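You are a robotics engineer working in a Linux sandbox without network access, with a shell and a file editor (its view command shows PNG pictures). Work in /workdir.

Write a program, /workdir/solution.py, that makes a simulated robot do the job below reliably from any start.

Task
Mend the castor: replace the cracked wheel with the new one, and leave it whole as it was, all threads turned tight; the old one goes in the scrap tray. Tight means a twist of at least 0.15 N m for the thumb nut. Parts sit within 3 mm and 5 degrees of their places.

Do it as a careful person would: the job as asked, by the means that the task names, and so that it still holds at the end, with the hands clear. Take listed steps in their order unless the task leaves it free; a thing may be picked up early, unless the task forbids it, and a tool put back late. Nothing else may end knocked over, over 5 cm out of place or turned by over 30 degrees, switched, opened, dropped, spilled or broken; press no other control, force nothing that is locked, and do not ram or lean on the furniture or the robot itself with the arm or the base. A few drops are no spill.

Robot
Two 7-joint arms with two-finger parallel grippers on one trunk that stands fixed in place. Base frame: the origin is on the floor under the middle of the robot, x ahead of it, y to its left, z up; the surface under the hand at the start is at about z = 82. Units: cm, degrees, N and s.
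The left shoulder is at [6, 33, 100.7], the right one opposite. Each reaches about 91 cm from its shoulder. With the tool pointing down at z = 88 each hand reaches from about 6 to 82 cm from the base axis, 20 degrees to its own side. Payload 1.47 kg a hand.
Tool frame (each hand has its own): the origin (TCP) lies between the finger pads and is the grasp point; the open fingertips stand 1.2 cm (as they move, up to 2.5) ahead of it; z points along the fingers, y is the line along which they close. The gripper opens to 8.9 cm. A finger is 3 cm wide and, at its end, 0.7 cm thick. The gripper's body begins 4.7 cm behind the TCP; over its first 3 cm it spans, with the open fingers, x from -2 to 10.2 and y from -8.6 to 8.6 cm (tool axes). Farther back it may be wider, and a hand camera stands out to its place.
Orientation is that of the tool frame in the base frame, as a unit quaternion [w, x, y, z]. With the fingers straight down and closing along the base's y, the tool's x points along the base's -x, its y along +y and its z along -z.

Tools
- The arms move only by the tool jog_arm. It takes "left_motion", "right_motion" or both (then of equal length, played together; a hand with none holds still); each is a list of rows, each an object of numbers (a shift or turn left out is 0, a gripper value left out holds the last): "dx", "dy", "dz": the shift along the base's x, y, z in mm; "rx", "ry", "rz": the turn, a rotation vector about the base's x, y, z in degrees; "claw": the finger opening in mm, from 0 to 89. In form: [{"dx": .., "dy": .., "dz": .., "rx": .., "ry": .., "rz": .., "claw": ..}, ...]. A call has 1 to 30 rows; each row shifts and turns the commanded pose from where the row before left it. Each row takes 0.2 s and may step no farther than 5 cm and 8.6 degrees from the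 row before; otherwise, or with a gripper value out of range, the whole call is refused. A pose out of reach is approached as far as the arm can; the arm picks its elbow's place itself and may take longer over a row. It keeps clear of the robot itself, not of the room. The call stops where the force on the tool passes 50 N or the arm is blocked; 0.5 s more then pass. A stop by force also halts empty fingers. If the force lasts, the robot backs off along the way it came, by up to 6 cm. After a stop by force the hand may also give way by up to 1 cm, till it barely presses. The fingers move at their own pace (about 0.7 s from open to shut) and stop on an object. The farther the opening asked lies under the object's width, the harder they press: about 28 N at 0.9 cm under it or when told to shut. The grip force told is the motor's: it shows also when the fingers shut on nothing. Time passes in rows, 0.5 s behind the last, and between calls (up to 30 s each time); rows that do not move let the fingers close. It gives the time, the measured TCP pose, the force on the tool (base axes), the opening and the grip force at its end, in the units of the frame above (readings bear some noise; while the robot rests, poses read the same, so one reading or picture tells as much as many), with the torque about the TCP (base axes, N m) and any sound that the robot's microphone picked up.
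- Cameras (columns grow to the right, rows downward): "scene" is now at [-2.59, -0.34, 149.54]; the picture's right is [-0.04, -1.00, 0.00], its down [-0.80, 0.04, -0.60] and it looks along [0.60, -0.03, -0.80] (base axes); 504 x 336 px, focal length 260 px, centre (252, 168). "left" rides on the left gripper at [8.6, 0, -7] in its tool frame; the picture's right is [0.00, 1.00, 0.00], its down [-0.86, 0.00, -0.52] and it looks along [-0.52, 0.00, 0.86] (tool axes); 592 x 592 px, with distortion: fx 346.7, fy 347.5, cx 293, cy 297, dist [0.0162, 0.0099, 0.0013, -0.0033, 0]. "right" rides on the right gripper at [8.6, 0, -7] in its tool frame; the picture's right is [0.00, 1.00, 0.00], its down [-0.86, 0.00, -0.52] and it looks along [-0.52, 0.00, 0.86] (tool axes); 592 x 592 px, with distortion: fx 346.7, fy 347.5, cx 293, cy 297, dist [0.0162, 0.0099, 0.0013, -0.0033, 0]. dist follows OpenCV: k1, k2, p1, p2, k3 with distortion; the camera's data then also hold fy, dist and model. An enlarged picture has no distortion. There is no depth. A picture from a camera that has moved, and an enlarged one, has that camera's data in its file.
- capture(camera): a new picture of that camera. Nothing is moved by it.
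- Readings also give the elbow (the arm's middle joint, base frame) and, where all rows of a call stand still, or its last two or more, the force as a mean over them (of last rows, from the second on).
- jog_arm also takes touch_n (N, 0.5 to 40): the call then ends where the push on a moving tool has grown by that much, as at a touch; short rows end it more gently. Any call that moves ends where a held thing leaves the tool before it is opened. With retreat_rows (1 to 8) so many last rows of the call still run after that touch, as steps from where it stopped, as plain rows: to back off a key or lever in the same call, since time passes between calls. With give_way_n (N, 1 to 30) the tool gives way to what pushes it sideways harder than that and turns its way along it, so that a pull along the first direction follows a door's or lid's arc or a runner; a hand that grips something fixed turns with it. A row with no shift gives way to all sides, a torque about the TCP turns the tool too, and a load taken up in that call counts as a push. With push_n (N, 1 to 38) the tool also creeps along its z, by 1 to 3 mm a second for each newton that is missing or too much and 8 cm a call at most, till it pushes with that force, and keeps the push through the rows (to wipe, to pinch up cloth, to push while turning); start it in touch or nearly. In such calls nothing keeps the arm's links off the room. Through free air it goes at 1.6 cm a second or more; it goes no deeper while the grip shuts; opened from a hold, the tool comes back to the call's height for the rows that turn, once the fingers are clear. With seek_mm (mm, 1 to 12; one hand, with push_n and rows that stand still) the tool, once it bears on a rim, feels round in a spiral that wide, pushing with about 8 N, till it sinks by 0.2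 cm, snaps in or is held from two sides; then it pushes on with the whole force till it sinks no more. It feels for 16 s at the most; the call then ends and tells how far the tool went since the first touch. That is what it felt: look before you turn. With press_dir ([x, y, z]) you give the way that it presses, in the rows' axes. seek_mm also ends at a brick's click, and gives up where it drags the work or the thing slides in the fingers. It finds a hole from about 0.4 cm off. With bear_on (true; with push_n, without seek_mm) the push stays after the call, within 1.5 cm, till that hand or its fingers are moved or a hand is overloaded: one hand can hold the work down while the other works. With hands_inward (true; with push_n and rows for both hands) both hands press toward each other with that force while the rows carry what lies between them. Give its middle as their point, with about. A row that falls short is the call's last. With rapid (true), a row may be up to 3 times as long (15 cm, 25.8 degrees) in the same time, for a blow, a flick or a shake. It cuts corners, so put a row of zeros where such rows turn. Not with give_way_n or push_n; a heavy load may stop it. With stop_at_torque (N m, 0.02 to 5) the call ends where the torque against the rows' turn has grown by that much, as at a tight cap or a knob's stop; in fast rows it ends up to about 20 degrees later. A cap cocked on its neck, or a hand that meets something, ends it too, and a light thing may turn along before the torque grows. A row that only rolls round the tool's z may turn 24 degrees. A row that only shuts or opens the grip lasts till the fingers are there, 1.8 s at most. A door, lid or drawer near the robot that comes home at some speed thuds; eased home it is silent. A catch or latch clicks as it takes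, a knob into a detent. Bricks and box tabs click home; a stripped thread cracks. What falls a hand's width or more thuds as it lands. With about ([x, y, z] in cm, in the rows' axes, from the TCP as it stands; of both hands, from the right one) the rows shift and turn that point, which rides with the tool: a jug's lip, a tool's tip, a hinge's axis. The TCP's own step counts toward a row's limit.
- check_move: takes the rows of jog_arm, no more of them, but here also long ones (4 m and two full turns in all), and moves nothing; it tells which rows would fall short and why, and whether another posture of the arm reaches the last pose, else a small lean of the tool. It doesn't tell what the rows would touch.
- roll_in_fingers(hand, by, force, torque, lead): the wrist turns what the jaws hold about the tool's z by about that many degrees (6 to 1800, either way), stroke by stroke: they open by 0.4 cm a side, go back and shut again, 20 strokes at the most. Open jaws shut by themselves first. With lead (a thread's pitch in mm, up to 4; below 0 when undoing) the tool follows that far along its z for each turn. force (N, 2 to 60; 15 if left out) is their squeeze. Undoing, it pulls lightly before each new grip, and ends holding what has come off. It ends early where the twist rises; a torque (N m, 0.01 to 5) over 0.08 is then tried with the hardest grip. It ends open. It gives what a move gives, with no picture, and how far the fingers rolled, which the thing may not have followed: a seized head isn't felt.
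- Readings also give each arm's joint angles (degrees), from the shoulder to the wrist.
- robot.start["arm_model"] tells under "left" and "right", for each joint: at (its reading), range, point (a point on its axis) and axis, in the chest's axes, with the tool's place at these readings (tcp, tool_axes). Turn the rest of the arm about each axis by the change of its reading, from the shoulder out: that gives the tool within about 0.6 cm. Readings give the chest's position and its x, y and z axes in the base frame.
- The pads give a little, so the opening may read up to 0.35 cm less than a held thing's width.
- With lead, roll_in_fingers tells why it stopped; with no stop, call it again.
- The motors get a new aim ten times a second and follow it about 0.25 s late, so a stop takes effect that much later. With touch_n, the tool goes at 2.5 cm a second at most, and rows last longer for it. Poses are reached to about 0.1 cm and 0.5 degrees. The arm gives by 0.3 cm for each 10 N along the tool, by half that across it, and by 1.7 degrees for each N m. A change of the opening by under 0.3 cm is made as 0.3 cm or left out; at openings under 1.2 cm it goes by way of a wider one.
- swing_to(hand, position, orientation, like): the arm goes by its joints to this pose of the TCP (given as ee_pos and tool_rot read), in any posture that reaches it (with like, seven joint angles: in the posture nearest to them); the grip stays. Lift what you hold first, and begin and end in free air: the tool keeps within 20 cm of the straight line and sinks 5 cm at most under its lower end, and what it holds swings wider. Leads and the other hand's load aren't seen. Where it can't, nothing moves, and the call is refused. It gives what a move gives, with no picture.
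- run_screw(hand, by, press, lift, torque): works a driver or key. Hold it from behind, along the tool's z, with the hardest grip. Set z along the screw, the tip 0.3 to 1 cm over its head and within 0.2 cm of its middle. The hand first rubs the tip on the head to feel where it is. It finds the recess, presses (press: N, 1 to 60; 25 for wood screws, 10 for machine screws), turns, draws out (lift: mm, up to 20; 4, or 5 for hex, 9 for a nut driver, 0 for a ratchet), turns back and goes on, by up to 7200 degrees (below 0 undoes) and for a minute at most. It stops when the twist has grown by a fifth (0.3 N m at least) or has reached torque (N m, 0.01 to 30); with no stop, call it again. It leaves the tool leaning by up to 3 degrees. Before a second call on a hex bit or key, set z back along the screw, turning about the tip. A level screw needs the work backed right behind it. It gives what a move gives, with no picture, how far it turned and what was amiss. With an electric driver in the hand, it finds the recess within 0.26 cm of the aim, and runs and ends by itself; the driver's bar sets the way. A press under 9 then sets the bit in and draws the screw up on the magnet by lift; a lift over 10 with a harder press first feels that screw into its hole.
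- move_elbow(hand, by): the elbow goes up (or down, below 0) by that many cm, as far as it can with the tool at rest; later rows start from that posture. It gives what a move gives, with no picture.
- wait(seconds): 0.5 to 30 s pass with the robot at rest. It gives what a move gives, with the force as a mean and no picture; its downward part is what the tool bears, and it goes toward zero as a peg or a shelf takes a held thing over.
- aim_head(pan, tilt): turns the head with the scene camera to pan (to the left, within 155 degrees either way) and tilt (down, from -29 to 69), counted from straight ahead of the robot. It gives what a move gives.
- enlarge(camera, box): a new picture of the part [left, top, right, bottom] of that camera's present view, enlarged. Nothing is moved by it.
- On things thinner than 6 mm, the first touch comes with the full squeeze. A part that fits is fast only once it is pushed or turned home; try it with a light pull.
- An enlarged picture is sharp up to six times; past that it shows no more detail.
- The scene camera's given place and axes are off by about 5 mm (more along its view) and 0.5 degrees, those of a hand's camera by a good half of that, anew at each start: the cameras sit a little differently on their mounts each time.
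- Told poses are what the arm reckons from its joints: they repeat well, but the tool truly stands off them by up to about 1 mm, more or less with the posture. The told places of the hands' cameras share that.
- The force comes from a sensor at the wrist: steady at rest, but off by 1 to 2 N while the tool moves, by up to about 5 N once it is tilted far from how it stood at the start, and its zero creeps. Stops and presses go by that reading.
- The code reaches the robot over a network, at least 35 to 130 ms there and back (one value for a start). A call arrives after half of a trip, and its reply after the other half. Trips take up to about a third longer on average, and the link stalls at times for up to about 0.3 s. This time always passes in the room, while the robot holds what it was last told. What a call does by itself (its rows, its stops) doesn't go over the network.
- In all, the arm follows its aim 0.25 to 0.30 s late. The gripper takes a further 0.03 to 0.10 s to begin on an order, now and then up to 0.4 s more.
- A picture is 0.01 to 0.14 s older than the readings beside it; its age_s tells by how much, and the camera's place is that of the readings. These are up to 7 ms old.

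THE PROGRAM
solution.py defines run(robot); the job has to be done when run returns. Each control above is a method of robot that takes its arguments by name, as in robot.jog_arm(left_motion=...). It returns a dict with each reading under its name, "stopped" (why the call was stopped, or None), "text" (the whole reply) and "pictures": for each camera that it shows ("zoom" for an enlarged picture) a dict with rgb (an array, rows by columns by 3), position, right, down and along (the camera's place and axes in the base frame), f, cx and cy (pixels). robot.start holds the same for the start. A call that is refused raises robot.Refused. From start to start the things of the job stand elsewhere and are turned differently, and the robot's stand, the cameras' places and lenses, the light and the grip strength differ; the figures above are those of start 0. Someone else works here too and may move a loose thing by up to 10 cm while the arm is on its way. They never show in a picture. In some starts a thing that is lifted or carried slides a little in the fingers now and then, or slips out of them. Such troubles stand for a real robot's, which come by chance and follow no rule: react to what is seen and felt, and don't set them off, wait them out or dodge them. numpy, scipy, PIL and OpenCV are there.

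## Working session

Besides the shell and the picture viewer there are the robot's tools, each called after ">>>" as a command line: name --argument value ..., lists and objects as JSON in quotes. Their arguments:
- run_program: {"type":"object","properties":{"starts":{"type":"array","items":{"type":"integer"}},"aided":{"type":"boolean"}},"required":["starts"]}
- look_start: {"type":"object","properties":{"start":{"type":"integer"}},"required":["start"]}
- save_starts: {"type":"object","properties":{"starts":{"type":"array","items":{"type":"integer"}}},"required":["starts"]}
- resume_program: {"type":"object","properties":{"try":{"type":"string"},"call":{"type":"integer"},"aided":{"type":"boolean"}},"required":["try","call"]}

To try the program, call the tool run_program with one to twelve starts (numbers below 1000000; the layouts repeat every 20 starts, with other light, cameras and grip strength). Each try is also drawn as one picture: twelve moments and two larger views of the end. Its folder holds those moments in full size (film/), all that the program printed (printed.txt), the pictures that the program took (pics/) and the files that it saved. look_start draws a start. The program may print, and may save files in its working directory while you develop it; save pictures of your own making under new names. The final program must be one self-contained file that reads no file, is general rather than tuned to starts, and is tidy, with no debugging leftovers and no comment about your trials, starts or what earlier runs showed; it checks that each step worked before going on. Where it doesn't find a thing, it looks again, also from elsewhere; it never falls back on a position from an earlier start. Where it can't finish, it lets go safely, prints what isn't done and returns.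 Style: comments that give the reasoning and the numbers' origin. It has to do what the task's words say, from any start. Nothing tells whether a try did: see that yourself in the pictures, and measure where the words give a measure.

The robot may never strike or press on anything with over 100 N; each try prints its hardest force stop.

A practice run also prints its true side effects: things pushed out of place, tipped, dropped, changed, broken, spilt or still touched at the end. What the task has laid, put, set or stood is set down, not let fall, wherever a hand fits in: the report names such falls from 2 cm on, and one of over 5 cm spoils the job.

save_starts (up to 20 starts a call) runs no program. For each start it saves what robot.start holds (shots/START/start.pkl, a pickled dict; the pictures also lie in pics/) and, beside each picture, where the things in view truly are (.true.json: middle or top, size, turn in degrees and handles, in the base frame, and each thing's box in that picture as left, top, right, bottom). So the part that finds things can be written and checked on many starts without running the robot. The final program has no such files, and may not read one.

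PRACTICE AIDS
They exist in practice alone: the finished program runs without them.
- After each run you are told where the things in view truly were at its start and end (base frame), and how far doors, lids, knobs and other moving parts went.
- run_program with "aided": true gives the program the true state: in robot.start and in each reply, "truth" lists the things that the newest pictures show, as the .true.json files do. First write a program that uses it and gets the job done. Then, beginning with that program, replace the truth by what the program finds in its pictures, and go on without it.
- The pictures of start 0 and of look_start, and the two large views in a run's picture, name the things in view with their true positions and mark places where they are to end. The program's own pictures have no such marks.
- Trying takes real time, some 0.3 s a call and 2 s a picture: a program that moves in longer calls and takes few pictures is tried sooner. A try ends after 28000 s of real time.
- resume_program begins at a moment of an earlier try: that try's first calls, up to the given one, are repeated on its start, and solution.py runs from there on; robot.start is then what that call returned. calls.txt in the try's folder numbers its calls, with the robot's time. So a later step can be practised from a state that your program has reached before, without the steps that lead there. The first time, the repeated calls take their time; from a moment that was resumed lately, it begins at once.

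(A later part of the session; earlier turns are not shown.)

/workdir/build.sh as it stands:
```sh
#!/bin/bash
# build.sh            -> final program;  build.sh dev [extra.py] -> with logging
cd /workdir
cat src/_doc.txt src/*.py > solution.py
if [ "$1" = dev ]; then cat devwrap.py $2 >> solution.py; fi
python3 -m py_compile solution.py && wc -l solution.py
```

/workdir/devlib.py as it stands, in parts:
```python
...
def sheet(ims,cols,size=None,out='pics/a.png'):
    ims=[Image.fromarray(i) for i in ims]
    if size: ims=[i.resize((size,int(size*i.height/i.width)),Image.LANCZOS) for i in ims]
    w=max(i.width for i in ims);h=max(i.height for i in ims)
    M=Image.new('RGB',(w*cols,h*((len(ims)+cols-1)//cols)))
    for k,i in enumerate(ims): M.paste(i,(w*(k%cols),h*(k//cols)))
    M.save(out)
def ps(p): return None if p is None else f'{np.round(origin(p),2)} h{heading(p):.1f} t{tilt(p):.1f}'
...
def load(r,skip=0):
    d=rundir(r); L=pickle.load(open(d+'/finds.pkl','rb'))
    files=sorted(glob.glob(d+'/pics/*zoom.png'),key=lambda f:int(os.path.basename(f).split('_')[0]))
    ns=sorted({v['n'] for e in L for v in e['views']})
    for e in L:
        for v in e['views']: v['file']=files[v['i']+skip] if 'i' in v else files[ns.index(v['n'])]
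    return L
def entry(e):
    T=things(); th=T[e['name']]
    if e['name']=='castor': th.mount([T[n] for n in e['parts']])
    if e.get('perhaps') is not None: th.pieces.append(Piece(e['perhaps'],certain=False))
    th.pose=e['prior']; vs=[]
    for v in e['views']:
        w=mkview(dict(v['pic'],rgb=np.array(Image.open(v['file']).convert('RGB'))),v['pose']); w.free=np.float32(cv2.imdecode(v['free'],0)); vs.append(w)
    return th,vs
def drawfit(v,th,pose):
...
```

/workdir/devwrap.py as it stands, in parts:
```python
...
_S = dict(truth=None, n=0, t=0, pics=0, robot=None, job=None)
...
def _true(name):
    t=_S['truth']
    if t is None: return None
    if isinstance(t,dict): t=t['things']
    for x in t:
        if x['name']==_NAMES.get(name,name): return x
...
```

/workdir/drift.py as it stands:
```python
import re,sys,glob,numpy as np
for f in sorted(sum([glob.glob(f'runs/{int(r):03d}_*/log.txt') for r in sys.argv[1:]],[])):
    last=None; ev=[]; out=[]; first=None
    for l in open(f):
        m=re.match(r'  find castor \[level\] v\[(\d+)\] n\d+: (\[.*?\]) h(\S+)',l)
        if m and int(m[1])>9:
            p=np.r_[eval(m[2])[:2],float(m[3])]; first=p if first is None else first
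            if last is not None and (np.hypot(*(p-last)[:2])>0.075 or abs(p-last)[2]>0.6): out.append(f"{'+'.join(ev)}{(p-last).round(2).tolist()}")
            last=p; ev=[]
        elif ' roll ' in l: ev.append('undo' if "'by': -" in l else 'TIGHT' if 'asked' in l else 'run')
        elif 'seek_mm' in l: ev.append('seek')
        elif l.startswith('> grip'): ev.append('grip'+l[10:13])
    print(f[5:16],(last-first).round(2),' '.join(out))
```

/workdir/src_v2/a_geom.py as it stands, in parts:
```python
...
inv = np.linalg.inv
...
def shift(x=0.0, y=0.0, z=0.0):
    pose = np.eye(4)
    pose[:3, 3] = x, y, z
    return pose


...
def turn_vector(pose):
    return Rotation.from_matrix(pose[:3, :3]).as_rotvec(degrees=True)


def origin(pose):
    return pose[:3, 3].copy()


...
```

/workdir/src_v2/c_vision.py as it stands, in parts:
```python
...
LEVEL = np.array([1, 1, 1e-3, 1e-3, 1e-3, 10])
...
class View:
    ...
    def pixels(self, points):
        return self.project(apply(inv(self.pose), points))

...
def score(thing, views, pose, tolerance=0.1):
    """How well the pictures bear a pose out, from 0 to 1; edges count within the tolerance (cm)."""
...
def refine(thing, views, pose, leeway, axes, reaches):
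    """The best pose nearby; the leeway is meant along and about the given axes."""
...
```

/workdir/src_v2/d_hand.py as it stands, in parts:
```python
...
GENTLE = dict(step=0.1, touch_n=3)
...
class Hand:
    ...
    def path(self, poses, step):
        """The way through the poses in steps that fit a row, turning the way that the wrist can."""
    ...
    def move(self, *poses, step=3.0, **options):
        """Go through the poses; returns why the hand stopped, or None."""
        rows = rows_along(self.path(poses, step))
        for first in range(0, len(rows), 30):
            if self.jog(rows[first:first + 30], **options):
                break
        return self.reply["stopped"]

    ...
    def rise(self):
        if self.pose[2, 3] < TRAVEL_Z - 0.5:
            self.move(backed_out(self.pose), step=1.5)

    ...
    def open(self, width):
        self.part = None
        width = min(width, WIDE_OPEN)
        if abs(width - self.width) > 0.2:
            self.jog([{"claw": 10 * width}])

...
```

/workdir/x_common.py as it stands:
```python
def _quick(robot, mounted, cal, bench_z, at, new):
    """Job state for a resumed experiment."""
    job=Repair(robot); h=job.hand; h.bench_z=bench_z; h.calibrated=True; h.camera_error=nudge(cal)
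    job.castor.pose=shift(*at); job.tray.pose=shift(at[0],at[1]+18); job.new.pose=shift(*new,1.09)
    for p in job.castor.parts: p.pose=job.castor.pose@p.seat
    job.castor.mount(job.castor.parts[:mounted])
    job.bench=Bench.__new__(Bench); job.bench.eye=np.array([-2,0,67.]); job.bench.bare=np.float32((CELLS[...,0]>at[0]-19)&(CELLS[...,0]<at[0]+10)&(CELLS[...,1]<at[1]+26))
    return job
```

View /workdir/runs/029_start17/film.png

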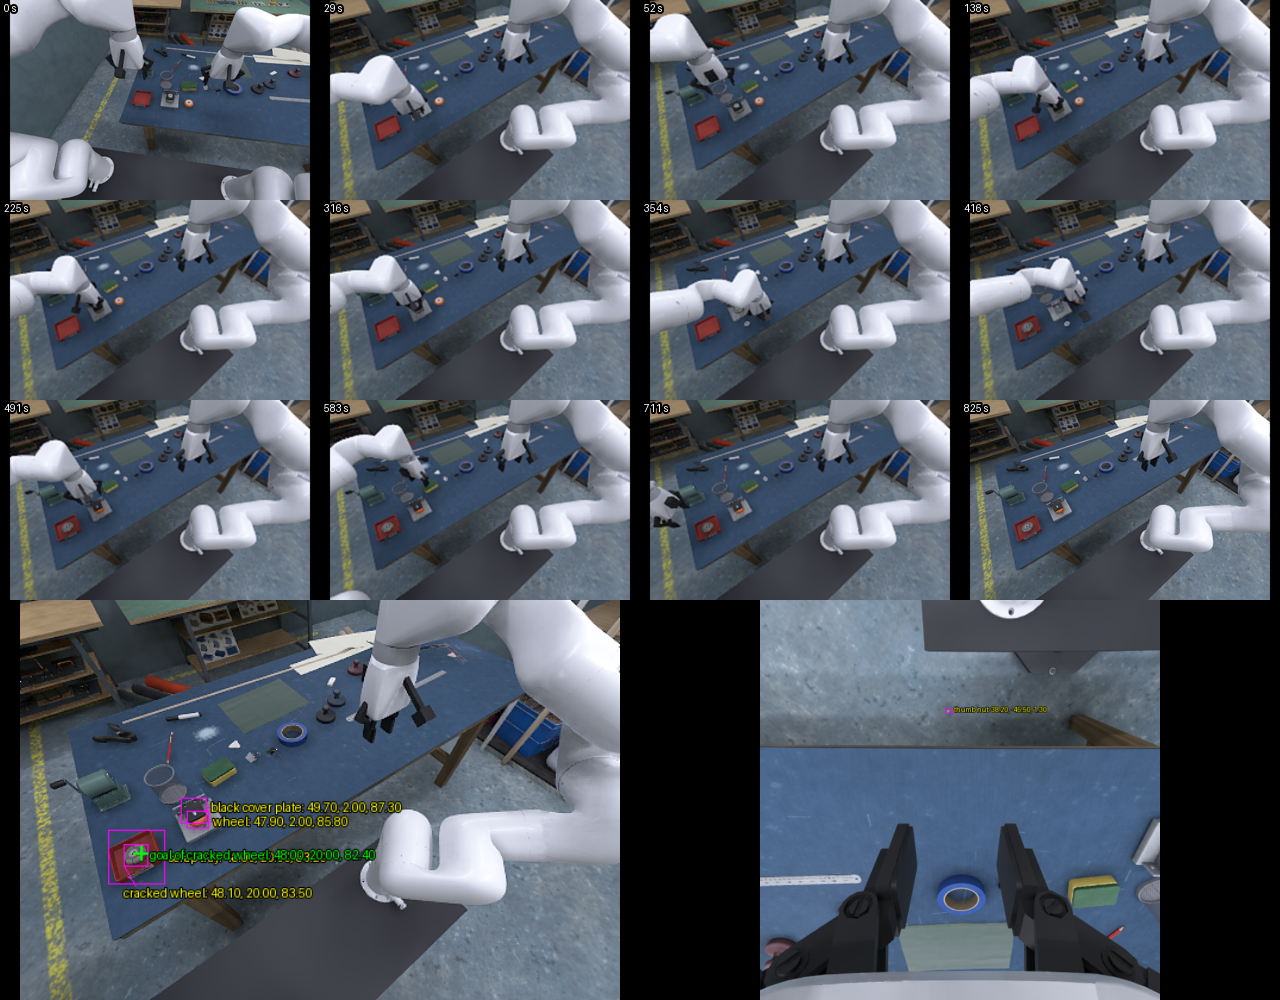

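```bash
cd /workdir && sed -n '166,171p' runs/029_start17/calls.txt | cut -c1-150; grep -n "CAL" runs/029_start17/log.txt | head -1; cat > x.py <<'E'
def _run(robot):
    out=[]
    for i in range(26):
        r=robot.capture(camera='scene'); _S['truth']=r.get('truth'); x=_true('thumb nut')
        out.append((r.get('time'),x and x['centre'],x and x.get('tilt')))
        if i>14: robot.wait(seconds=0.5)
    open('traj.txt','w').write('\n'.join(map(str,out)))
E
./build.sh dev "x_common.py x.py"
```

```text
166 483.4 s jog_arm
167 484.6 s jog_arm
168 487.5 s jog_arm
169 488.7 s jog_arm
170 489.6 s jog_arm
171 490.9 s jog_arm
23:  CAL left bench 81.97 [ 0.01 -0.12 -0.11] [0.12 0.13 0.25] [48.05, 1.99, 0.0] h-0.2 t0.0 ([49.0, 2.0, 85.4], -90.0)
1446 solution.py
```

>>> resume_program --try "029_start17" --call 168 --aided true

```text
start 17: the program ran to its end; ended at 502 s after 39 calls; force stops 0; side effects: wh nut on the floor; picture: runs/030_start17/film.png
truly, at the start (base frame, cm): wheel middle [48.2, -9.9, 83.1], turned -44.0 degrees; black cover plate middle [49.7, 2.0, 87.3], turned -90.0 degrees; thumb nut middle [48.0, 2.0, 88.5], turned -90.0 degrees; cracked wheel middle [48.0, 2.0, 85.8], turned -90.0 degrees; scrap top [48.0, 20.0, 82.4], turned -90.0 degrees; castor housing middle [49.0, 2.0, 85.4], turned -90.0 degrees; silver binder clip arm middle [63.9, -22.3, 83.4], turned to -0.0 degrees (shut 0.0, open 30.0); sponge middle [63.0, -10.0, 83.6]; black binder clip arm middle [62.1, -29.8, 83.4], turned to -0.0 degrees (shut 0.0, open 30.0); silver binder clip middle [64.0, -23.2, 82.7], turned -170.0 degrees; black binder clip middle [61.3, -30.1, 82.7], turned 110.0 degrees; scrap tray middle [48.0, 20.0, 83.2], turned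 -90.0 degrees; pen pot middle [63.0, 6.0, 86.9], turned 90.0 degrees; white marking chalk middle [72.8, -20.1, 82.3], turned 115.0 degrees; masking tape middle [65.0, -40.0, 83.2], turned 90.0 degrees; sharpener crank middle [73.0, 27.6, 93.2], turned to 0.0 degrees (shut 0.0, open 360.0)
truly, at the end (base frame, cm): wheel middle [47.9, 2.0, 85.8], turned -45.0 degrees; black cover plate middle [49.7, 2.0, 87.3], turned -90.0 degrees; thumb nut middle [36.2, -29.0, 1.3], turned -37.0 degrees; cracked wheel middle [48.1, 20.0, 83.5], turned -90.0 degrees; scrap top [48.0, 20.0, 82.4], turned -90.0 degrees; castor housing middle [48.9, 2.0, 85.4], turned -90.0 degrees; pen pot middle [63.0, 6.0, 86.9], turned 90.0 degrees; scrap tray middle [48.0, 20.0, 83.2], turned -90.0 degrees; sponge middle [63.0, -10.0, 83.6]; silver binder clip arm middle [63.9, -22.3, 83.4], turned to -0.0 degrees (shut 0.0, open 30.0); silver binder clip middle [64.0, -23.2, 82.7], turned -170.0 degrees; white marking chalk middle [72.8, -20.1, 82.3], turned 115.0 degrees; sharpener crank middle [73.0, 27.6, 93.2], turned to 0.0 degrees (shut 0.0, open 360.0); black binder clip arm middle [62.1, -29.8, 83.4], turned to -0.0 degrees (shut 0.0, open 30.0); black binder clip middle [61.3, -30.1, 82.7], turned 110.0 degrees; red pencil middle [86.0, 0.0, 82.4], turned 158.0 degrees
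truly, parts that move: silver binder clip arm turns from 0 (shut) to 30 (open) degrees: -0 at the start, -0 to -0 on the way, -0 at the end; black binder clip arm turns from 0 (shut) to 30 (open) degrees: -0 at the start, -0 to -0 on the way, -0 at the end; sharpener crank turns from 0 (shut) to 360 (open) degrees: 0 at the start, 0 to 0 on the way, 0 at the end
 DONE 0 
END robot time 501.9 calls 37 pics 0 cpu 0
```

```bash
cd /workdir && cat runs/030_start17/traj.txt | tr '\n' ' '; cat stats.py | head -30; python3 stats.py 29; python3 drift.py 29 | cut -c1-220
```

```text
(None, None, None) (None, None, None) (None, None, None) (None, None, None) (None, None, None) (None, None, None) (None, None, None) (None, None, None) (None, None, None) (None, None, None) (None, None, None) (None, None, None) (None, None, None) (None, None, None) (None, None, None) (None, None, None) (None, None, None) (None, None, None) (None, None, None) (None, None, None) (None, None, None) (None, None, None) (None, None, None) (None, None, None) (None, None, None) (None, None, None)import re,sys,glob,numpy as np,collections
D=collections.defaultdict(list)
for r in sys.argv[1:]:
  for f in sorted(glob.glob(f'runs/{int(r):03d}_*/log.txt')):
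    for l in open(f):
        m=re.match(r'  find (.*) \[(\w+)\] v\[([\d, ]+)\] n(\d+): (.*) s([\d.]+) ([\d.]+)s ?(.*)',l)
        if not m: continue
        name,kind,v,n,p,s,t,e=m.groups()
        if int(v.split(',')[0])<9: kind='scene'
        elif kind=='level' and int(n)>90: kind='wide'
        err=re.match(r'ERR (\[.*\]) dyaw (\S+)',e)
        D[name,kind].append((float(s),f.split('/')[1][1:].replace('start',''),v,np.array(eval(err[1])+[float(err[2])]) if err else None,p))
for k,L in sorted(D.items()):
    ok=sorted([x for x in L if x[0]>0],key=lambda x:x[0]); E=[x for x in ok if x[3] is not None]
    line=f'{k[0][:9]:9} {k[1]:5} n{len(ok):3} none{len(L)-len(ok):2}'
    if ok: line+=f' s med {np.median([x[0] for x in ok]):.2f} low '+' '.join(f'{x[0]:.2f}@{x[1]}:{x[2].split(",")[0]}' for x in ok[:2])
    if E:
        A=np.array([x[3] for x in E]); w=E[np.linalg.norm(A[:,:3],axis=1).argmax()]
        line+=f' | mean {A.mean(0).round(2)[:3]} sd {A.std(0).round(2)} worst {w[3][:3]}@{w[1]}:{w[2].split(",")[0]}'
    print(line)
castor    None  n 70 none 0 s med 0.84 low 0.74@29_15:20 0.76@29_15:22 | mean [ 0.01 -0.03  0.07] sd [0.21 0.23 0.27 0.23] worst [-0.25 -0.07  0.59]@29_15:16
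castor    level n251 none 0 s med 0.90 low 0.75@29_19:147 0.83@29_12:42 | mean [ 0.02 -0.01  0.  ] sd [0.05 0.05 0.   0.3 ] worst [ 0.31  0.03 -0.  ]@29_19:117
castor    scene n 12 none 0 s med 0.76 low 0.71@29_16:4 0.74@29_12:4
cover pla hand  n 12 none 0 s med 0.96 low 0.93@29_15:136 0.94@29_16:150 | mean [-0.02 -0.01  0.04] sd [0.04 0.05 0.03 0.39] worst [-0.07 -0.04  0.08]@29_7:136
cover pla level n 38 none 1 s med 0.97 low 0.88@29_19:134 0.95@29_13:146 | mean [-0.03 -0.02  0.  ] sd [0.05 0.06 0.   0.27] worst [-0.06 -0.19  0.  ]@29_15:127
cover pla stud  n 36 none 0 s med 0.81 low 0.75@29_12:72 0.76@29_7:72 | mean [-0.   -0.01  0.03] sd [0.04 0.04 0.04 0.34] worst [-0.06 -0.06  0.11]@29_13:157
cover pla wide  n  1 none 0 s med 0.92 low 0.92@29_19:133 | mean [-0.01  0.05  0.  ] sd [0. 0. 0. 0.] worst [-0.01  0.05  0.  ]@29_19:133
cracked w free  n  4 none 0 s med 0.83 low 0.81@29_11:118 0.82@29_12:104 | mean [ 0.02  0.02 -0.01] sd [0.02 0.03 0.03 0.  ] worst [ 0.04  0.05 -0.05]@29_12:104
cracked w hand  n 12 none 0 s med 0.91 low 0.86@29_15:97 0.89@29_11:138 | mean [-0.01  0.01  0.04] sd [0.05 0.05 0.03 0.  ] worst [-0.13  0.02  0.04]@29_9:97
cracked w level n 24 none 0 s med 0.92 low 0.84@29_12:120 0.89@29_19:106 | mean [-0.04 -0.02 -0.01] sd [0.05 0.04 0.01 0.  ] worst [-0.05 -0.11 -0.01]@29_8:209
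cracked w stud  n 25 none 0 s med 0.82 low 0.77@29_15:92 0.78@29_13:106 | mean [ 0.01  0.   -0.04] sd [0.06 0.04 0.01 0.  ] worst [-0.12 -0.06 -0.05]@29_9:87
new wheel hand  n 12 none 0 s med 0.93 low 0.91@29_10:131 0.91@29_11:158 | mean [ 0.04 -0.02  0.01] sd [0.05 0.05 0.03 0.  ] worst [ 0.1  -0.03  0.02]@29_14:131
new wheel level n 24 none 0 s med 0.94 low 0.91@29_13:122 0.92@29_12:141 | mean [-0.02 -0.02 -0.01] sd [0.05 0.06 0.   0.  ] worst [-0.01 -0.16 -0.01]@29_15:108
new wheel scene n 12 none 0 s med 0.73 low 0.69@29_8:4 0.69@29_9:4 | mean [-0.16  0.   -0.01] sd [0.62 0.49 0.   0.  ] worst [-1.12 -1.04 -0.01]@29_15:4
new wheel stud  n 12 none 0 s med 0.85 low 0.81@29_19:125 0.83@29_16:139 | mean [ 0.02 -0.01 -0.06] sd [0.07 0.04 0.04 0.  ] worst [ 0.13 -0.06 -0.11]@29_7:125
scrap tra level n 49 none 0 s med 0.97 low 0.72@29_13:111 0.73@29_10:111 | mean [ 0.02 -0.    0.05] sd [0.05 0.04 0.   0.18] worst [ 0.13 -0.03  0.05]@29_12:125
scrap tra scene n 12 none 0 s med 0.92 low 0.66@29_16:4 0.87@29_7:4 | mean [-0.04  0.11  0.05] sd [0.61 0.6  0.   0.45] worst [-0.87 -0.9   0.05]@29_15:4
thumb nut free  n  7 none 4 s med 0.55 low 0.52@29_17:230 0.53@29_17:199 | mean [18.22 51.36 83.16] sd [7.36 6.3  2.03 0.  ] worst [ 9.92 64.98 83.07]@29_17:230
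thumb nut hand  n 11 none 0 s med 0.93 low 0.87@29_19:166 0.89@29_15:155 | mean [-0.07 -0.01  0.09] sd [0.04 0.05 0.05 0.  ] worst [-0.14 -0.09  0.13]@29_7:154
thumb nut level n 37 none 5 s med 0.96 low 0.55@29_17:279 0.91@29_8:165 | mean [0.71 1.31 2.28] sd [ 4.48  7.93 13.37  0.  ] worst [27.58 48.9  82.49]@29_17:279
thumb nut stud  n139 none 0 s med 0.96 low 0.94@29_15:42 0.94@29_16:26 | mean [ 0.01 -0.01 -0.04] sd [0.04 0.05 0.04 0.  ] worst [-0.05 -0.12 -0.11]@29_8:198
thumb nut wide  n  4 none 0 s med 0.52 low 0.51@29_17:278 0.52@29_17:190 | mean [16.36 40.65 61.73] sd [10.07 23.69 35.61  0.  ] worst [19.05 56.87 82.18]@29_17:190
029_start10 [-0.13  0.15 -1.2 ] griphum+griphum[-0.09, -0.01, -0.2]
029_start11 [-0.09 -0.08  0.5 ] 
029_start12 [-0.12 -0.33  1.5 ] seek[-0.04, -0.2, 0.9]
029_start13 [-0.12  0.08 -0.7 ] seek[-0.12, 0.04, 0.0] griphum[0.11, 0.02, 0.0]
029_start14 [-0.07  0.08 -0.7 ] 
029_start15 [-0.11 -0.16  1.3 ] undo[-0.08, -0.09, 0.9]
029_start16 [0.01 0.01 0.  ] 
029_start17 [-0.06  0.02  0.  ] gripove[-0.05, 0.06, 0.0]
029_start19 [-0.02  0.01  0.  ] [0.1, 0.0, 0.0] griprac+gripew [0.28, 0.02, 0.0] seek[-0.34, -0.02, 0.0] gripove[0.19, 0.01, 0.0] seek[-0.2, 0.01, 0.0]
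029_start7/ [-0.22 -0.16  1.4 ] undo+griphum[-0.08, -0.02, 0.2]
029_start8/ [-0.25 -0.2   2.3 ] seek[-0.22, -0.09, 1.5]
029_start9/ [-0.15 -0.15  1.1 ] seek[-0.11, -0.04, 0.6]
```

```bash
cd /workdir && python3 - <<'E'
exec(open('devlib.py').read())
fs=sorted(glob.glob('runs/030_start17/pics/*scene.png'),key=lambda f:int(os.path.basename(f).split('_')[0]))
print(len(fs))
sheet([np.array(Image.open(f).convert('RGB'))[110:290,40:280] for f in fs[0:12:2]],3,420)
E
for s in 7 8 9 12 13 19; do echo == $s; grep -B7 "seek_mm" runs/029_start$s/log.txt | grep -E "find|HELD|seek|touch" | cut -c1-150; done
```

```text
26
== 7
  find new wheel [hand] v[117] n169: [47.98, -3.14, 9.02] h0.9 t0.6 s0.92 0.1s ERR [-0.02, -0.04, 0.02] dyaw 0.0 truetilt 0
  HELD [ 0.01 -0.05 -1.45] [-0.1 -0.2  0. ] 0.5
  find castor [level] v[117] n25: [48.01, -3.14, 0.0] h0.7 t0.0 s0.96 0.1s ERR [0.11, -0.03, 0.0] dyaw -0.3 truetilt 0
  #119 t384 jog_ r n30 {'touch_n': 3} [48.09, -3.05, 91.28] h0.9 t0.3 j7 -139.7 w5.55 g28.2 F[0.0, -0.2, 0.2] stopped in row 13 (right hand): the forc
  #120 t390 jog_ r n5 {'push_n': 8, 'seek_mm': 3} [47.9, -3.14, 87.23] h0.8 t0.2 j7 -138.0 w5.55 g27.7 F[0.1, -0.2, 0.6] stopped in row 5 (right hand)
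  find thumb nut [hand] v[154] n169: [47.96, -3.19, 8.83] h0.9 t0.0 s0.93 0.1s ERR [-0.14, -0.09, 0.13] dyaw 0.0 truetilt 0
  HELD [-0.08 -0.04 -1.94] [-0.3 -0.  -0. ] 0.1
  find castor [level] v[154] n25: [47.99, -3.15, 0.0] h0.8 t0.0 s0.88 0.2s ERR [0.09, -0.03, 0.0] dyaw -0.2 truetilt 0
  #156 t450 jog_ r n16 {'touch_n': 3} [48.03, -3.12, 91.41] h0.8 t0.2 j7 -140.2 w2.72 g28.0 F[0.1, -0.5, -0.2] stopped in row 13 (right hand): the for
  #157 t457 jog_ r n5 {'push_n': 8, 'seek_mm': 3} [47.84, -3.18, 91.18] h1.7 t1.1 j7 -141.2 w2.68 g27.8 F[-3.8, -2.3, 2.4] stopped in row 5 (right han
== 8
  find thumb nut [hand] v[174] n169: [52.84, 1.9, 8.81] h20.6 t0.2 s0.93 0.1s ERR [-0.06, -0.1, 0.11] dyaw 0.0 truetilt 0
  HELD [-0.03 -0.05 -1.91] [-0.2 -0.3  0. ] 20.0
  find castor [level] v[174] n25: [52.98, 1.88, -0.0] h0.5 t0.0 s0.89 0.2s ERR [-0.02, -0.11, -0.0] dyaw -0.5 truetilt 0
  #176 t502 jog_ r n15 {'touch_n': 3} [52.98, 1.88, 91.38] h0.6 t0.4 j7 -152.7 w2.72 g27.9 F[-0.8, 0.1, -0.5] stopped in row 12 (right hand): the forc
  #177 t519 jog_ r n5 {'push_n': 8, 'seek_mm': 3} [52.78, 1.85, 91.1] h1.4 t1.3 j7 -151.4 w2.69 g27.3 F[1.6, 2.3, 6.3]  
== 9
  find new wheel [hand] v[117] n169: [43.07, -8.14, 9.21] h0.4 t0.2 s0.96 0.1s ERR [-0.03, -0.04, 0.01] dyaw 0.0 truetilt 0
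  HELD [ 0.04 -0.04 -1.35] [ 0.3 -0.1 -0. ] -0.1
  find castor [level] v[117] n25: [42.93, -8.07, -0.0] h0.7 t0.0 s0.98 0.1s ERR [-0.07, -0.06, -0.0] dyaw -0.3 truetilt 0
  #119 t392 jog_ r n30 {'touch_n': 3} [42.91, -8.04, 89.97] h1.0 t0.5 j7 -147.1 w5.51 g28.1 F[-0.1, 0.1, -0.8] stopped in row 24 (right hand): the for
  #120 t400 jog_ r n5 {'push_n': 8, 'seek_mm': 3} [42.77, -8.11, 87.08] h-0.0 t0.5 j7 -145.1 w5.51 g27.8 F[-0.7, -0.5, 0.8] stopped in row 5 (right ha
  find thumb nut [hand] v[154] n169: [42.8, -8.23, 8.82] h1.8 t0.1 s0.93 0.1s ERR [-0.1, -0.03, 0.02] dyaw 0.0 truetilt 0
  HELD [-0.13 -0.03 -1.95] [-0.1 -0.2  0. ] 0.3
  find castor [level] v[154] n25: [42.84, -8.13, -0.0] h1.3 t0.0 s0.92 0.2s ERR [-0.06, -0.01, -0.0] dyaw 0.3 truetilt 0
  #156 t455 jog_ r n16 {'touch_n': 3} [42.99, -8.16, 91.49] h1.5 t0.3 j7 -148.0 w2.73 g28.0 F[-0.2, 0.2, 0.2] stopped in row 12 (right hand): the forc
  #157 t460 jog_ r n5 {'push_n': 8, 'seek_mm': 3} [43.03, -8.09, 91.2] h1.5 t0.5 j7 -147.8 w2.67 g28.1 F[-0.6, 0.0, 0.4] stopped in row 5 (right hand)
== 12
  find new wheel [hand] v[145] n169: [38.17, -8.16, 9.07] h1.3 t0.5 s0.94 0.1s ERR [0.07, -0.06, -0.03] dyaw 0.0 truetilt 0
  HELD [ 0.08 -0.03 -1.35] [-0.  -0.2 -0. ] 0.2
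  find castor [level] v[145] n25: [38.08, -8.11, 0.0] h1.0 t0.0 s0.97 0.1s ERR [0.08, 0.01, 0.0] dyaw 0.0 truetilt 0
  #147 t461 jog_ r n30 {'touch_n': 3} [37.97, -8.05, 90.06] h1.0 t0.1 j7 -101.6 w5.47 g28.4 F[0.7, 0.0, -0.4] stopped in row 23 (right hand): the forc
  #148 t470 jog_ r n5 {'push_n': 8, 'seek_mm': 3} [37.94, -8.13, 87.18] h0.8 t0.5 j7 -100.4 w5.47 g28.0 F[0.7, 0.4, 0.7] stopped in row 5 (right hand)
  find cover plate [hand] v[164] n169: [39.81, -8.11, 8.34] h1.3 t0.3 s0.97 0.1s ERR [0.01, -0.01, 0.04] dyaw 0.3 truetilt 0
  HELD [-0.02 -0.04 -2.03] [ 0.3 -0.5 -0. ] 0.0
  find castor [level] v[164] n25: [38.0, -8.12, 0.0] h1.0 t0.0 s0.97 0.2s ERR [0.0, -0.0, 0.0] dyaw 0.0 truetilt 0
  #166 t498 jog_ r n30 {'touch_n': 3} [39.78, -8.05, 90.2] h0.8 t0.7 j7 -101.8 w4.99 g28.1 F[0.5, 0.0, 0.1] stopped in row 23 (right hand): the force 
  #167 t516 jog_ r n5 {'push_n': 8, 'seek_mm': 3} [39.69, -8.25, 89.38] h1.1 t0.3 j7 -102.3 w4.99 g27.7 F[-2.5, 1.0, 8.1]  
  find thumb nut [hand] v[183] n169: [37.82, -8.43, 8.83] h1.9 t0.7 s0.97 0.1s ERR [-0.08, -0.03, 0.03] dyaw 0.0 truetilt 0
  HELD [-0.08 -0.02 -1.99] [ 0.5  0.  -0. ] 0.1
  find castor [level] v[183] n25: [37.99, -8.31, 0.0] h2.0 t0.0 s0.94 0.2s ERR [0.08, 0.02, 0.0] dyaw -0.0 truetilt 0
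  #185 t542 jog_ r n15 {'touch_n': 3} [38.03, -8.17, 91.5] h2.3 t1.0 j7 -102.7 w2.68 g27.8 F[0.4, 0.2, 0.1] stopped in row 12 (right hand): the force 
  #186 t548 jog_ r n5 {'push_n': 8, 'seek_mm': 3} [37.97, -8.24, 91.26] h1.9 t1.1 j7 -102.2 w2.68 g28.7 F[0.8, 0.4, 0.4] stopped in row 5 (right hand)
== 13
  find new wheel [hand] v[131] n169: [37.89, 2.06, 9.21] h0.3 t0.5 s0.92 0.1s ERR [0.09, -0.04, 0.01] dyaw 0.0 truetilt 0
  HELD [ 0.05 -0.02 -1.38] [-0.3  0.3 -0. ] -0.3
  find castor [level] v[131] n25: [38.03, 1.95, 0.0] h0.1 t0.0 s0.93 0.1s ERR [0.03, -0.05, 0.0] dyaw 0.1 truetilt 0
  #133 t388 jog_ l n30 {'touch_n': 3} [38.02, 1.92, 91.11] h0.1 t0.6 j7 -135.3 w5.52 g28.3 F[0.5, 0.0, -0.2] stopped in row 12 (left hand): the force 
  #134 t398 jog_ l n5 {'push_n': 8, 'seek_mm': 3} [37.86, 2.04, 87.22] h-0.1 t0.7 j7 -134.7 w5.52 g27.8 F[-0.3, 0.0, 1.2] stopped in row 5 (left hand)
== 19
  find new wheel [hand] v[117] n169: [37.96, -7.93, 9.02] h-0.4 t0.6 s0.97 0.1s ERR [-0.04, 0.07, 0.02] dyaw 0.0 truetilt 1
  HELD [-0.01  0.04 -1.43] [-0.2  0.2  0. ] -0.4
  find castor [level] v[117] n25: [38.31, -7.97, -0.0] h0.4 t0.0 s0.88 0.2s ERR [0.31, 0.03, -0.0] dyaw 0.4 truetilt 0
  #119 t372 jog_ r n30 {'touch_n': 3} [38.31, -8.04, 91.33] h0.6 t0.3 j7 -143.8 w5.57 g28.0 F[0.4, 0.6, 0.4] stopped in row 11 (right hand): the force
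  #120 t383 jog_ r n5 {'push_n': 8, 'seek_mm': 3} [37.98, -8.0, 87.23] h0.7 t1.1 j7 -143.2 w5.57 g27.8 F[-0.1, 0.3, 1.3] stopped in row 5 (right hand)
  find cover plate [hand] v[147] n169: [39.84, -8.05, 8.45] h0.4 t0.7 s0.96 0.1s ERR [-0.06, 0.05, 0.05] dyaw 0.4 truetilt 1
  HELD [ 0.04  0.03 -1.99] [-0.2 -0.2 -0. ] 0.0
  find castor [level] v[147] n25: [38.16, -7.98, 0.0] h0.4 t0.0 s0.75 0.3s ERR [0.16, 0.03, 0.0] dyaw 0.4 truetilt 0
  #149 t423 jog_ r n30 {'touch_n': 3} [39.84, -8.06, 91.22] h0.5 t0.5 j7 -145.1 w5.0 g28.2 F[0.5, 0.7, 0.8] stopped in row 12 (right hand): the force 
  #150 t428 jog_ r n5 {'push_n': 8, 'seek_mm': 3} [39.58, -7.97, 89.33] h0.5 t0.2 j7 -144.5 w5.0 g27.8 F[-0.3, 0.4, 1.7] stopped in row 5 (right hand)
  find thumb nut [hand] v[166] n169: [37.87, -7.97, 8.92] h0.8 t2.4 s0.87 0.1s ERR [-0.13, 0.03, 0.12] dyaw 0.0 truetilt 0
  HELD [-0.13  0.05 -1.82] [ 2.1 -0.1  0. ] 0.2
  find castor [level] v[166] n25: [37.99, -7.97, 0.0] h0.4 t0.0 s0.88 0.2s ERR [-0.01, 0.04, 0.0] dyaw 0.4 truetilt 0
  #168 t454 jog_ r n15 {'touch_n': 3} [38.09, -7.87, 91.36] h0.5 t2.3 j7 -141.7 w2.68 g27.3 F[0.0, 0.7, 0.2] stopped in row 11 (right hand): the force
  #169 t460 jog_ r n5 {'push_n': 8, 'seek_mm': 3} [38.03, -7.91, 91.11] h0.5 t2.1 j7 -141.7 w2.68 g28.0 F[0.2, 0.7, 1.0] stopped in row 5 (right hand)
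```

View /workdir/pics/a.png

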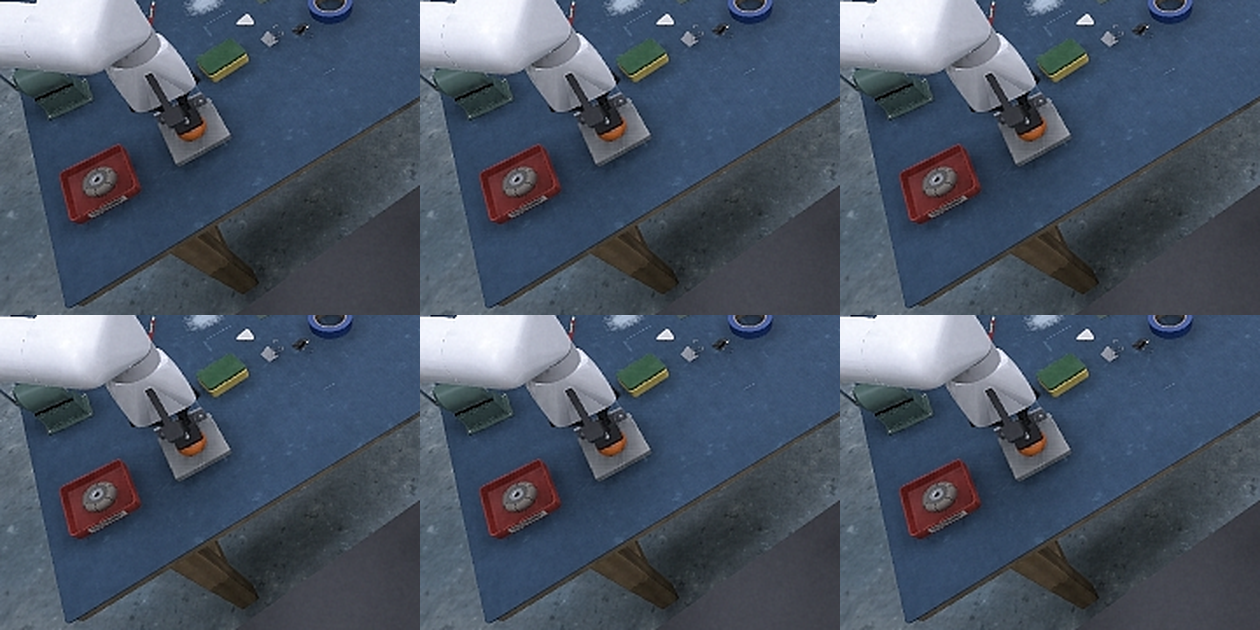

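```bash
cd /workdir && python3 - <<'E'
exec(open('devlib.py').read())
ims=[]
for r,n in (('29_19',117),('29_19',147),('29_7',154)):
    L=load(r)
    for e in L:
        if e['views'][0]['n']==n and (e['name']=='castor')!=(r=='29_7'):
            th,vs=entry(e); im=drawfit(vs[0],th,e['pose'])
            if r=='29_7':
                c=vs[0].pixels(origin(e['pose'])).astype(int); im=im[c[1]-80:c[1]+80,c[0]-80:c[0]+80]
            else:
                for dx in (-.4,-.3,-.2,-.1,0,.1): 
                    p=refine(th,vs,shift(dx)@e['pose'],LEVEL,np.eye(4),(0.15,0.12,0.08)); print(n,dx,ps(p),round(score(th,vs,p),3))
            ims.append(im)
sheet(ims,3,480)
E
grep -n "find castor" runs/029_start19/log.txt | sed -n '14,26p' | cut -c1-140
cat > x.py <<'E'
def _run(robot):
    h=Hand(robot,'left'); h.rise(); out=[]
    def err(g): m=inv(g)@h.pose; return f"{np.round(origin(m),2)}{np.round(turn_vector(m),1)}"
    rng=np.random.default_rng(0)
    for k in range(7):
        g=shift(rng.uniform(38,53),rng.uniform(-8,7),17)
        h.move(shift(z=.5)@g,step=2); s=[]
        for i in range(3): h.move(g,step=.5); s.append(err(g))
        g=shift(z=-.6)@g; h.move(g,**GENTLE); s.append('down '+err(g))
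        g=shift(z=-2)@g; h.move(g,**GENTLE); s.append(err(g))
        out.append(' '.join(s))
    open('traj.txt','w').write('\n'.join(map(str,out)))
E
./build.sh dev "x_common.py x.py"
```

```text
117 -0.4 [38.   -7.98  0.  ] h0.4 t0.0 0.952
117 -0.3 [38.   -7.98  0.  ] h0.4 t0.0 0.952
117 -0.2 [38.   -7.98  0.  ] h0.4 t0.0 0.952
117 -0.1 [38.31 -7.97  0.  ] h0.4 t0.0 0.885
117 0 [38.31 -7.97  0.  ] h0.4 t0.0 0.885
117 0.1 [38.31 -7.97  0.  ] h0.4 t0.0 0.885
147 -0.4 [37.82 -7.98  0.  ] h0.3 t0.0 0.626
147 -0.3 [37.97 -7.97  0.  ] h0.3 t0.0 0.912
147 -0.2 [37.97 -7.97  0.  ] h0.3 t0.0 0.912
147 -0.1 [38.15 -7.98  0.  ] h0.5 t0.0 0.753
147 0 [38.16 -7.98  0.  ] h0.4 t0.0 0.751
147 0.1 [38.16 -7.98  0.  ] h0.4 t0.0 0.751
97:  find castor [level] v[72] n25: [37.98, -8.01, -0.0] h0.4 t0.0 s0.93 0.2s ERR [-0.02, -0.0, -0.0] dyaw 0.4 truetilt 0
121:  find castor [level] v[87] n25: [37.93, -7.99, -0.0] h0.4 t0.0 s0.94 0.1s ERR [-0.07, 0.01, -0.0] dyaw 0.4 truetilt 0
128:  find castor [level] v[92] n25: [38.03, -7.99, -0.0] h0.4 t0.0 s0.92 0.1s ERR [0.03, 0.02, -0.0] dyaw 0.4 truetilt 0
174:  find castor [level] v[117] n25: [38.31, -7.97, -0.0] h0.4 t0.0 s0.88 0.2s ERR [0.31, 0.03, -0.0] dyaw 0.4 truetilt 0
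184:  find castor [level] v[125] n25: [37.97, -7.99, -0.0] h0.4 t0.0 s0.95 0.1s ERR [-0.03, 0.02, -0.0] dyaw 0.4 truetilt 0
222:  find castor [level] v[147] n25: [38.16, -7.98, 0.0] h0.4 t0.0 s0.75 0.3s ERR [0.16, 0.03, 0.0] dyaw 0.4 truetilt 0
232:  find castor [level] v[155] n25: [37.96, -7.97, -0.0] h0.4 t0.0 s0.92 0.2s ERR [-0.04, 0.04, -0.0] dyaw 0.4 truetilt 0
255:  find castor [level] v[166] n25: [37.99, -7.97, 0.0] h0.4 t0.0 s0.88 0.2s ERR [-0.01, 0.04, 0.0] dyaw 0.4 truetilt 0
265:  find castor [level] v[174] n25: [38.0, -7.94, -0.0] h0.2 t0.0 s0.87 0.2s ERR [-0.0, 0.07, -0.0] dyaw 0.2 truetilt 0
272:  find castor [level] v[179] n25: [37.99, -7.92, 0.0] h0.2 t0.0 s0.88 0.2s ERR [-0.01, 0.09, 0.0] dyaw 0.2 truetilt 0
282:  find castor [level] v[185] n25: [37.97, -7.94, 0.0] h0.1 t0.0 s0.88 0.2s ERR [-0.03, 0.07, 0.0] dyaw 0.1 truetilt 0
288:  find castor [level] v[190] n25: [37.98, -7.9, 0.0] h0.2 t0.0 s0.89 0.2s ERR [-0.02, 0.1, 0.0] dyaw 0.2 truetilt 0
298:  find castor [level] v[196] n25: [37.95, -7.93, 0.0] h0.1 t0.0 s0.88 0.2s ERR [-0.05, 0.08, 0.0] dyaw 0.1 truetilt 0
1451 solution.py
```

View /workdir/pics/a.png

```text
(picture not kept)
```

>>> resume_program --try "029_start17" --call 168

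```text
start 17: the program ran to its end; ended at 565 s after 45 calls; force stops 0; side effects: wh nut on the floor; picture: runs/031_start17/film.png
truly, at the start (base frame, cm): wheel middle [48.2, -9.9, 83.1], turned -44.0 degrees; black cover plate middle [49.7, 2.0, 87.3], turned -90.0 degrees; thumb nut middle [48.0, 2.0, 88.5], turned -90.0 degrees; cracked wheel middle [48.0, 2.0, 85.8], turned -90.0 degrees; scrap top [48.0, 20.0, 82.4], turned -90.0 degrees; castor housing middle [49.0, 2.0, 85.4], turned -90.0 degrees; silver binder clip arm middle [63.9, -22.3, 83.4], turned to -0.0 degrees (shut 0.0, open 30.0); sponge middle [63.0, -10.0, 83.6]; black binder clip arm middle [62.1, -29.8, 83.4], turned to -0.0 degrees (shut 0.0, open 30.0); silver binder clip middle [64.0, -23.2, 82.7], turned -170.0 degrees; black binder clip middle [61.3, -30.1, 82.7], turned 110.0 degrees; scrap tray middle [48.0, 20.0, 83.2], turned -90.0 degrees; pen pot middle [63.0, 6.0, 86.9], turned 90.0 degrees; white marking chalk middle [72.8, -20.1, 82.3], turned 115.0 degrees; masking tape middle [65.0, -40.0, 83.2], turned 90.0 degrees; sharpener crank middle [73.0, 27.6, 93.2], turned to 0.0 degrees (shut 0.0, open 360.0)
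truly, at the end (base frame, cm): wheel middle [47.9, 2.0, 85.8], turned -45.0 degrees; black cover plate middle [49.7, 2.0, 87.3], turned -90.0 degrees; thumb nut middle [36.2, -29.0, 1.3], turned -37.0 degrees; cracked wheel middle [48.1, 20.0, 83.5], turned -90.0 degrees; scrap top [48.0, 20.0, 82.4], turned -90.0 degrees; castor housing middle [48.9, 2.0, 85.4], turned -90.0 degrees; sponge middle [63.0, -10.0, 83.6]; pen pot middle [63.0, 6.0, 86.9], turned 90.0 degrees; silver binder clip arm middle [63.9, -22.3, 83.4], turned to -0.0 degrees (shut 0.0, open 30.0); silver binder clip middle [64.0, -23.2, 82.7], turned -170.0 degrees; black binder clip arm middle [62.1, -29.8, 83.4], turned to -0.0 degrees (shut 0.0, open 30.0); black binder clip middle [61.3, -30.1, 82.7], turned 110.0 degrees; white marking chalk middle [72.8, -20.1, 82.3], turned 115.0 degrees; scrap tray middle [48.0, 20.0, 83.2], turned -90.0 degrees; masking tape middle [65.0, -40.0, 83.2], turned 90.0 degrees; red pencil middle [86.0, 0.0, 82.4], turned 158.0 degrees
truly, parts that move: silver binder clip arm turns from 0 (shut) to 30 (open) degrees: -0 at the start, -0 to -0 on the way, -0 at the end; black binder clip arm turns from 0 (shut) to 30 (open) degrees: -0 at the start, -0 to -0 on the way, -0 at the end; sharpener crank turns from 0 (shut) to 360 (open) degrees: 0 at the start, 0 to 0 on the way, 0 at the end
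 DONE 0 
END robot time 565.0 calls 43 pics 0 cpu 0
```

```bash
cd /workdir && cat runs/031_start17/traj.txt | tr -s ' '
```

```text
[ 0.01 0.02 -0.05][-0.1 0.1 -0.3] [-0. 0. -0.01][ 0.3 -0.2 0.2] [-0.01 -0.01 -0.01][-0.1 0.1 0.2] down [-0.03 -0.02 0.01][-0.1 0.1 -0.3] [ 0.05 -0.07 -0.06][-0. -0.1 -0.1]
[-0.03 -0.04 -0.05][ 0.1 -0.1 -0.1] [0.03 0.01 0.1 ][ 0. -0.1 0.3] [-0.01 -0.05 -0.03][ 0.1 -0.1 -0.1] down [ 0.03 -0.02 0. ][-0.3 0.2 0. ] [ 0.01 0.01 -0.14][ 0.1 -0. -0. ]
[-0.01 0.05 -0.07][ 0.1 -0. -0. ] [-0.03 0.04 0.05][ 0.1 -0. -0. ] [ 0.04 -0.02 0.03][ 0.1 -0. -0. ] down [-0.05 -0.01 -0.09][-0.3 0.3 0. ] [-0.02 -0.07 -0.07][ 0.1 -0. -0. ]
[0.06 0.03 0.01][ 0. -0. 0.] [ 0.02 -0.07 -0.01][ 0.1 -0. -0. ] [ 0. 0.09 -0.02][ 0.1 -0. -0. ] down [-0.01 -0.02 0. ][ 0.1 -0. -0. ] [ 0.03 0.01 -0.1 ][-0.6 -0.1 0. ]
[ 0.04 -0.02 0.04][ 0.1 -0. -0.1] [ 0.02 -0.02 0.03][ 0.1 -0.1 -0.1] [ 0.02 -0.03 -0.09][-0.3 0.3 0.5] down [-0.01 -0.02 0.05][ 0.1 -0.1 -0.1] [ 0.02 0.02 -0.07][ 0.1 -0.1 -0.1]
[0.12 0.02 0.08][-0.2 0.3 0. ] [-0.06 0.03 0. ][ 0. -0.3 0. ] [-0.03 -0. -0.01][ 0.2 -0. -0. ] down [-0.02 -0. -0.04][ 0.3 -0. -0. ] [ 0.01 -0.05 -0.04][-0.3 -0.1 0. ]
[0.02 0.02 0.07][ 0.2 -0.2 -0. ] [ 0.01 -0.01 -0.06][ 0.1 -0.2 -0. ] [-0.02 -0.03 0.08][-0.3 0.1 0. ] down [ 0.01 0.09 -0.13][0.1 0.2 0.1] [-0. -0. 0.][0.1 0.2 0.1]
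```

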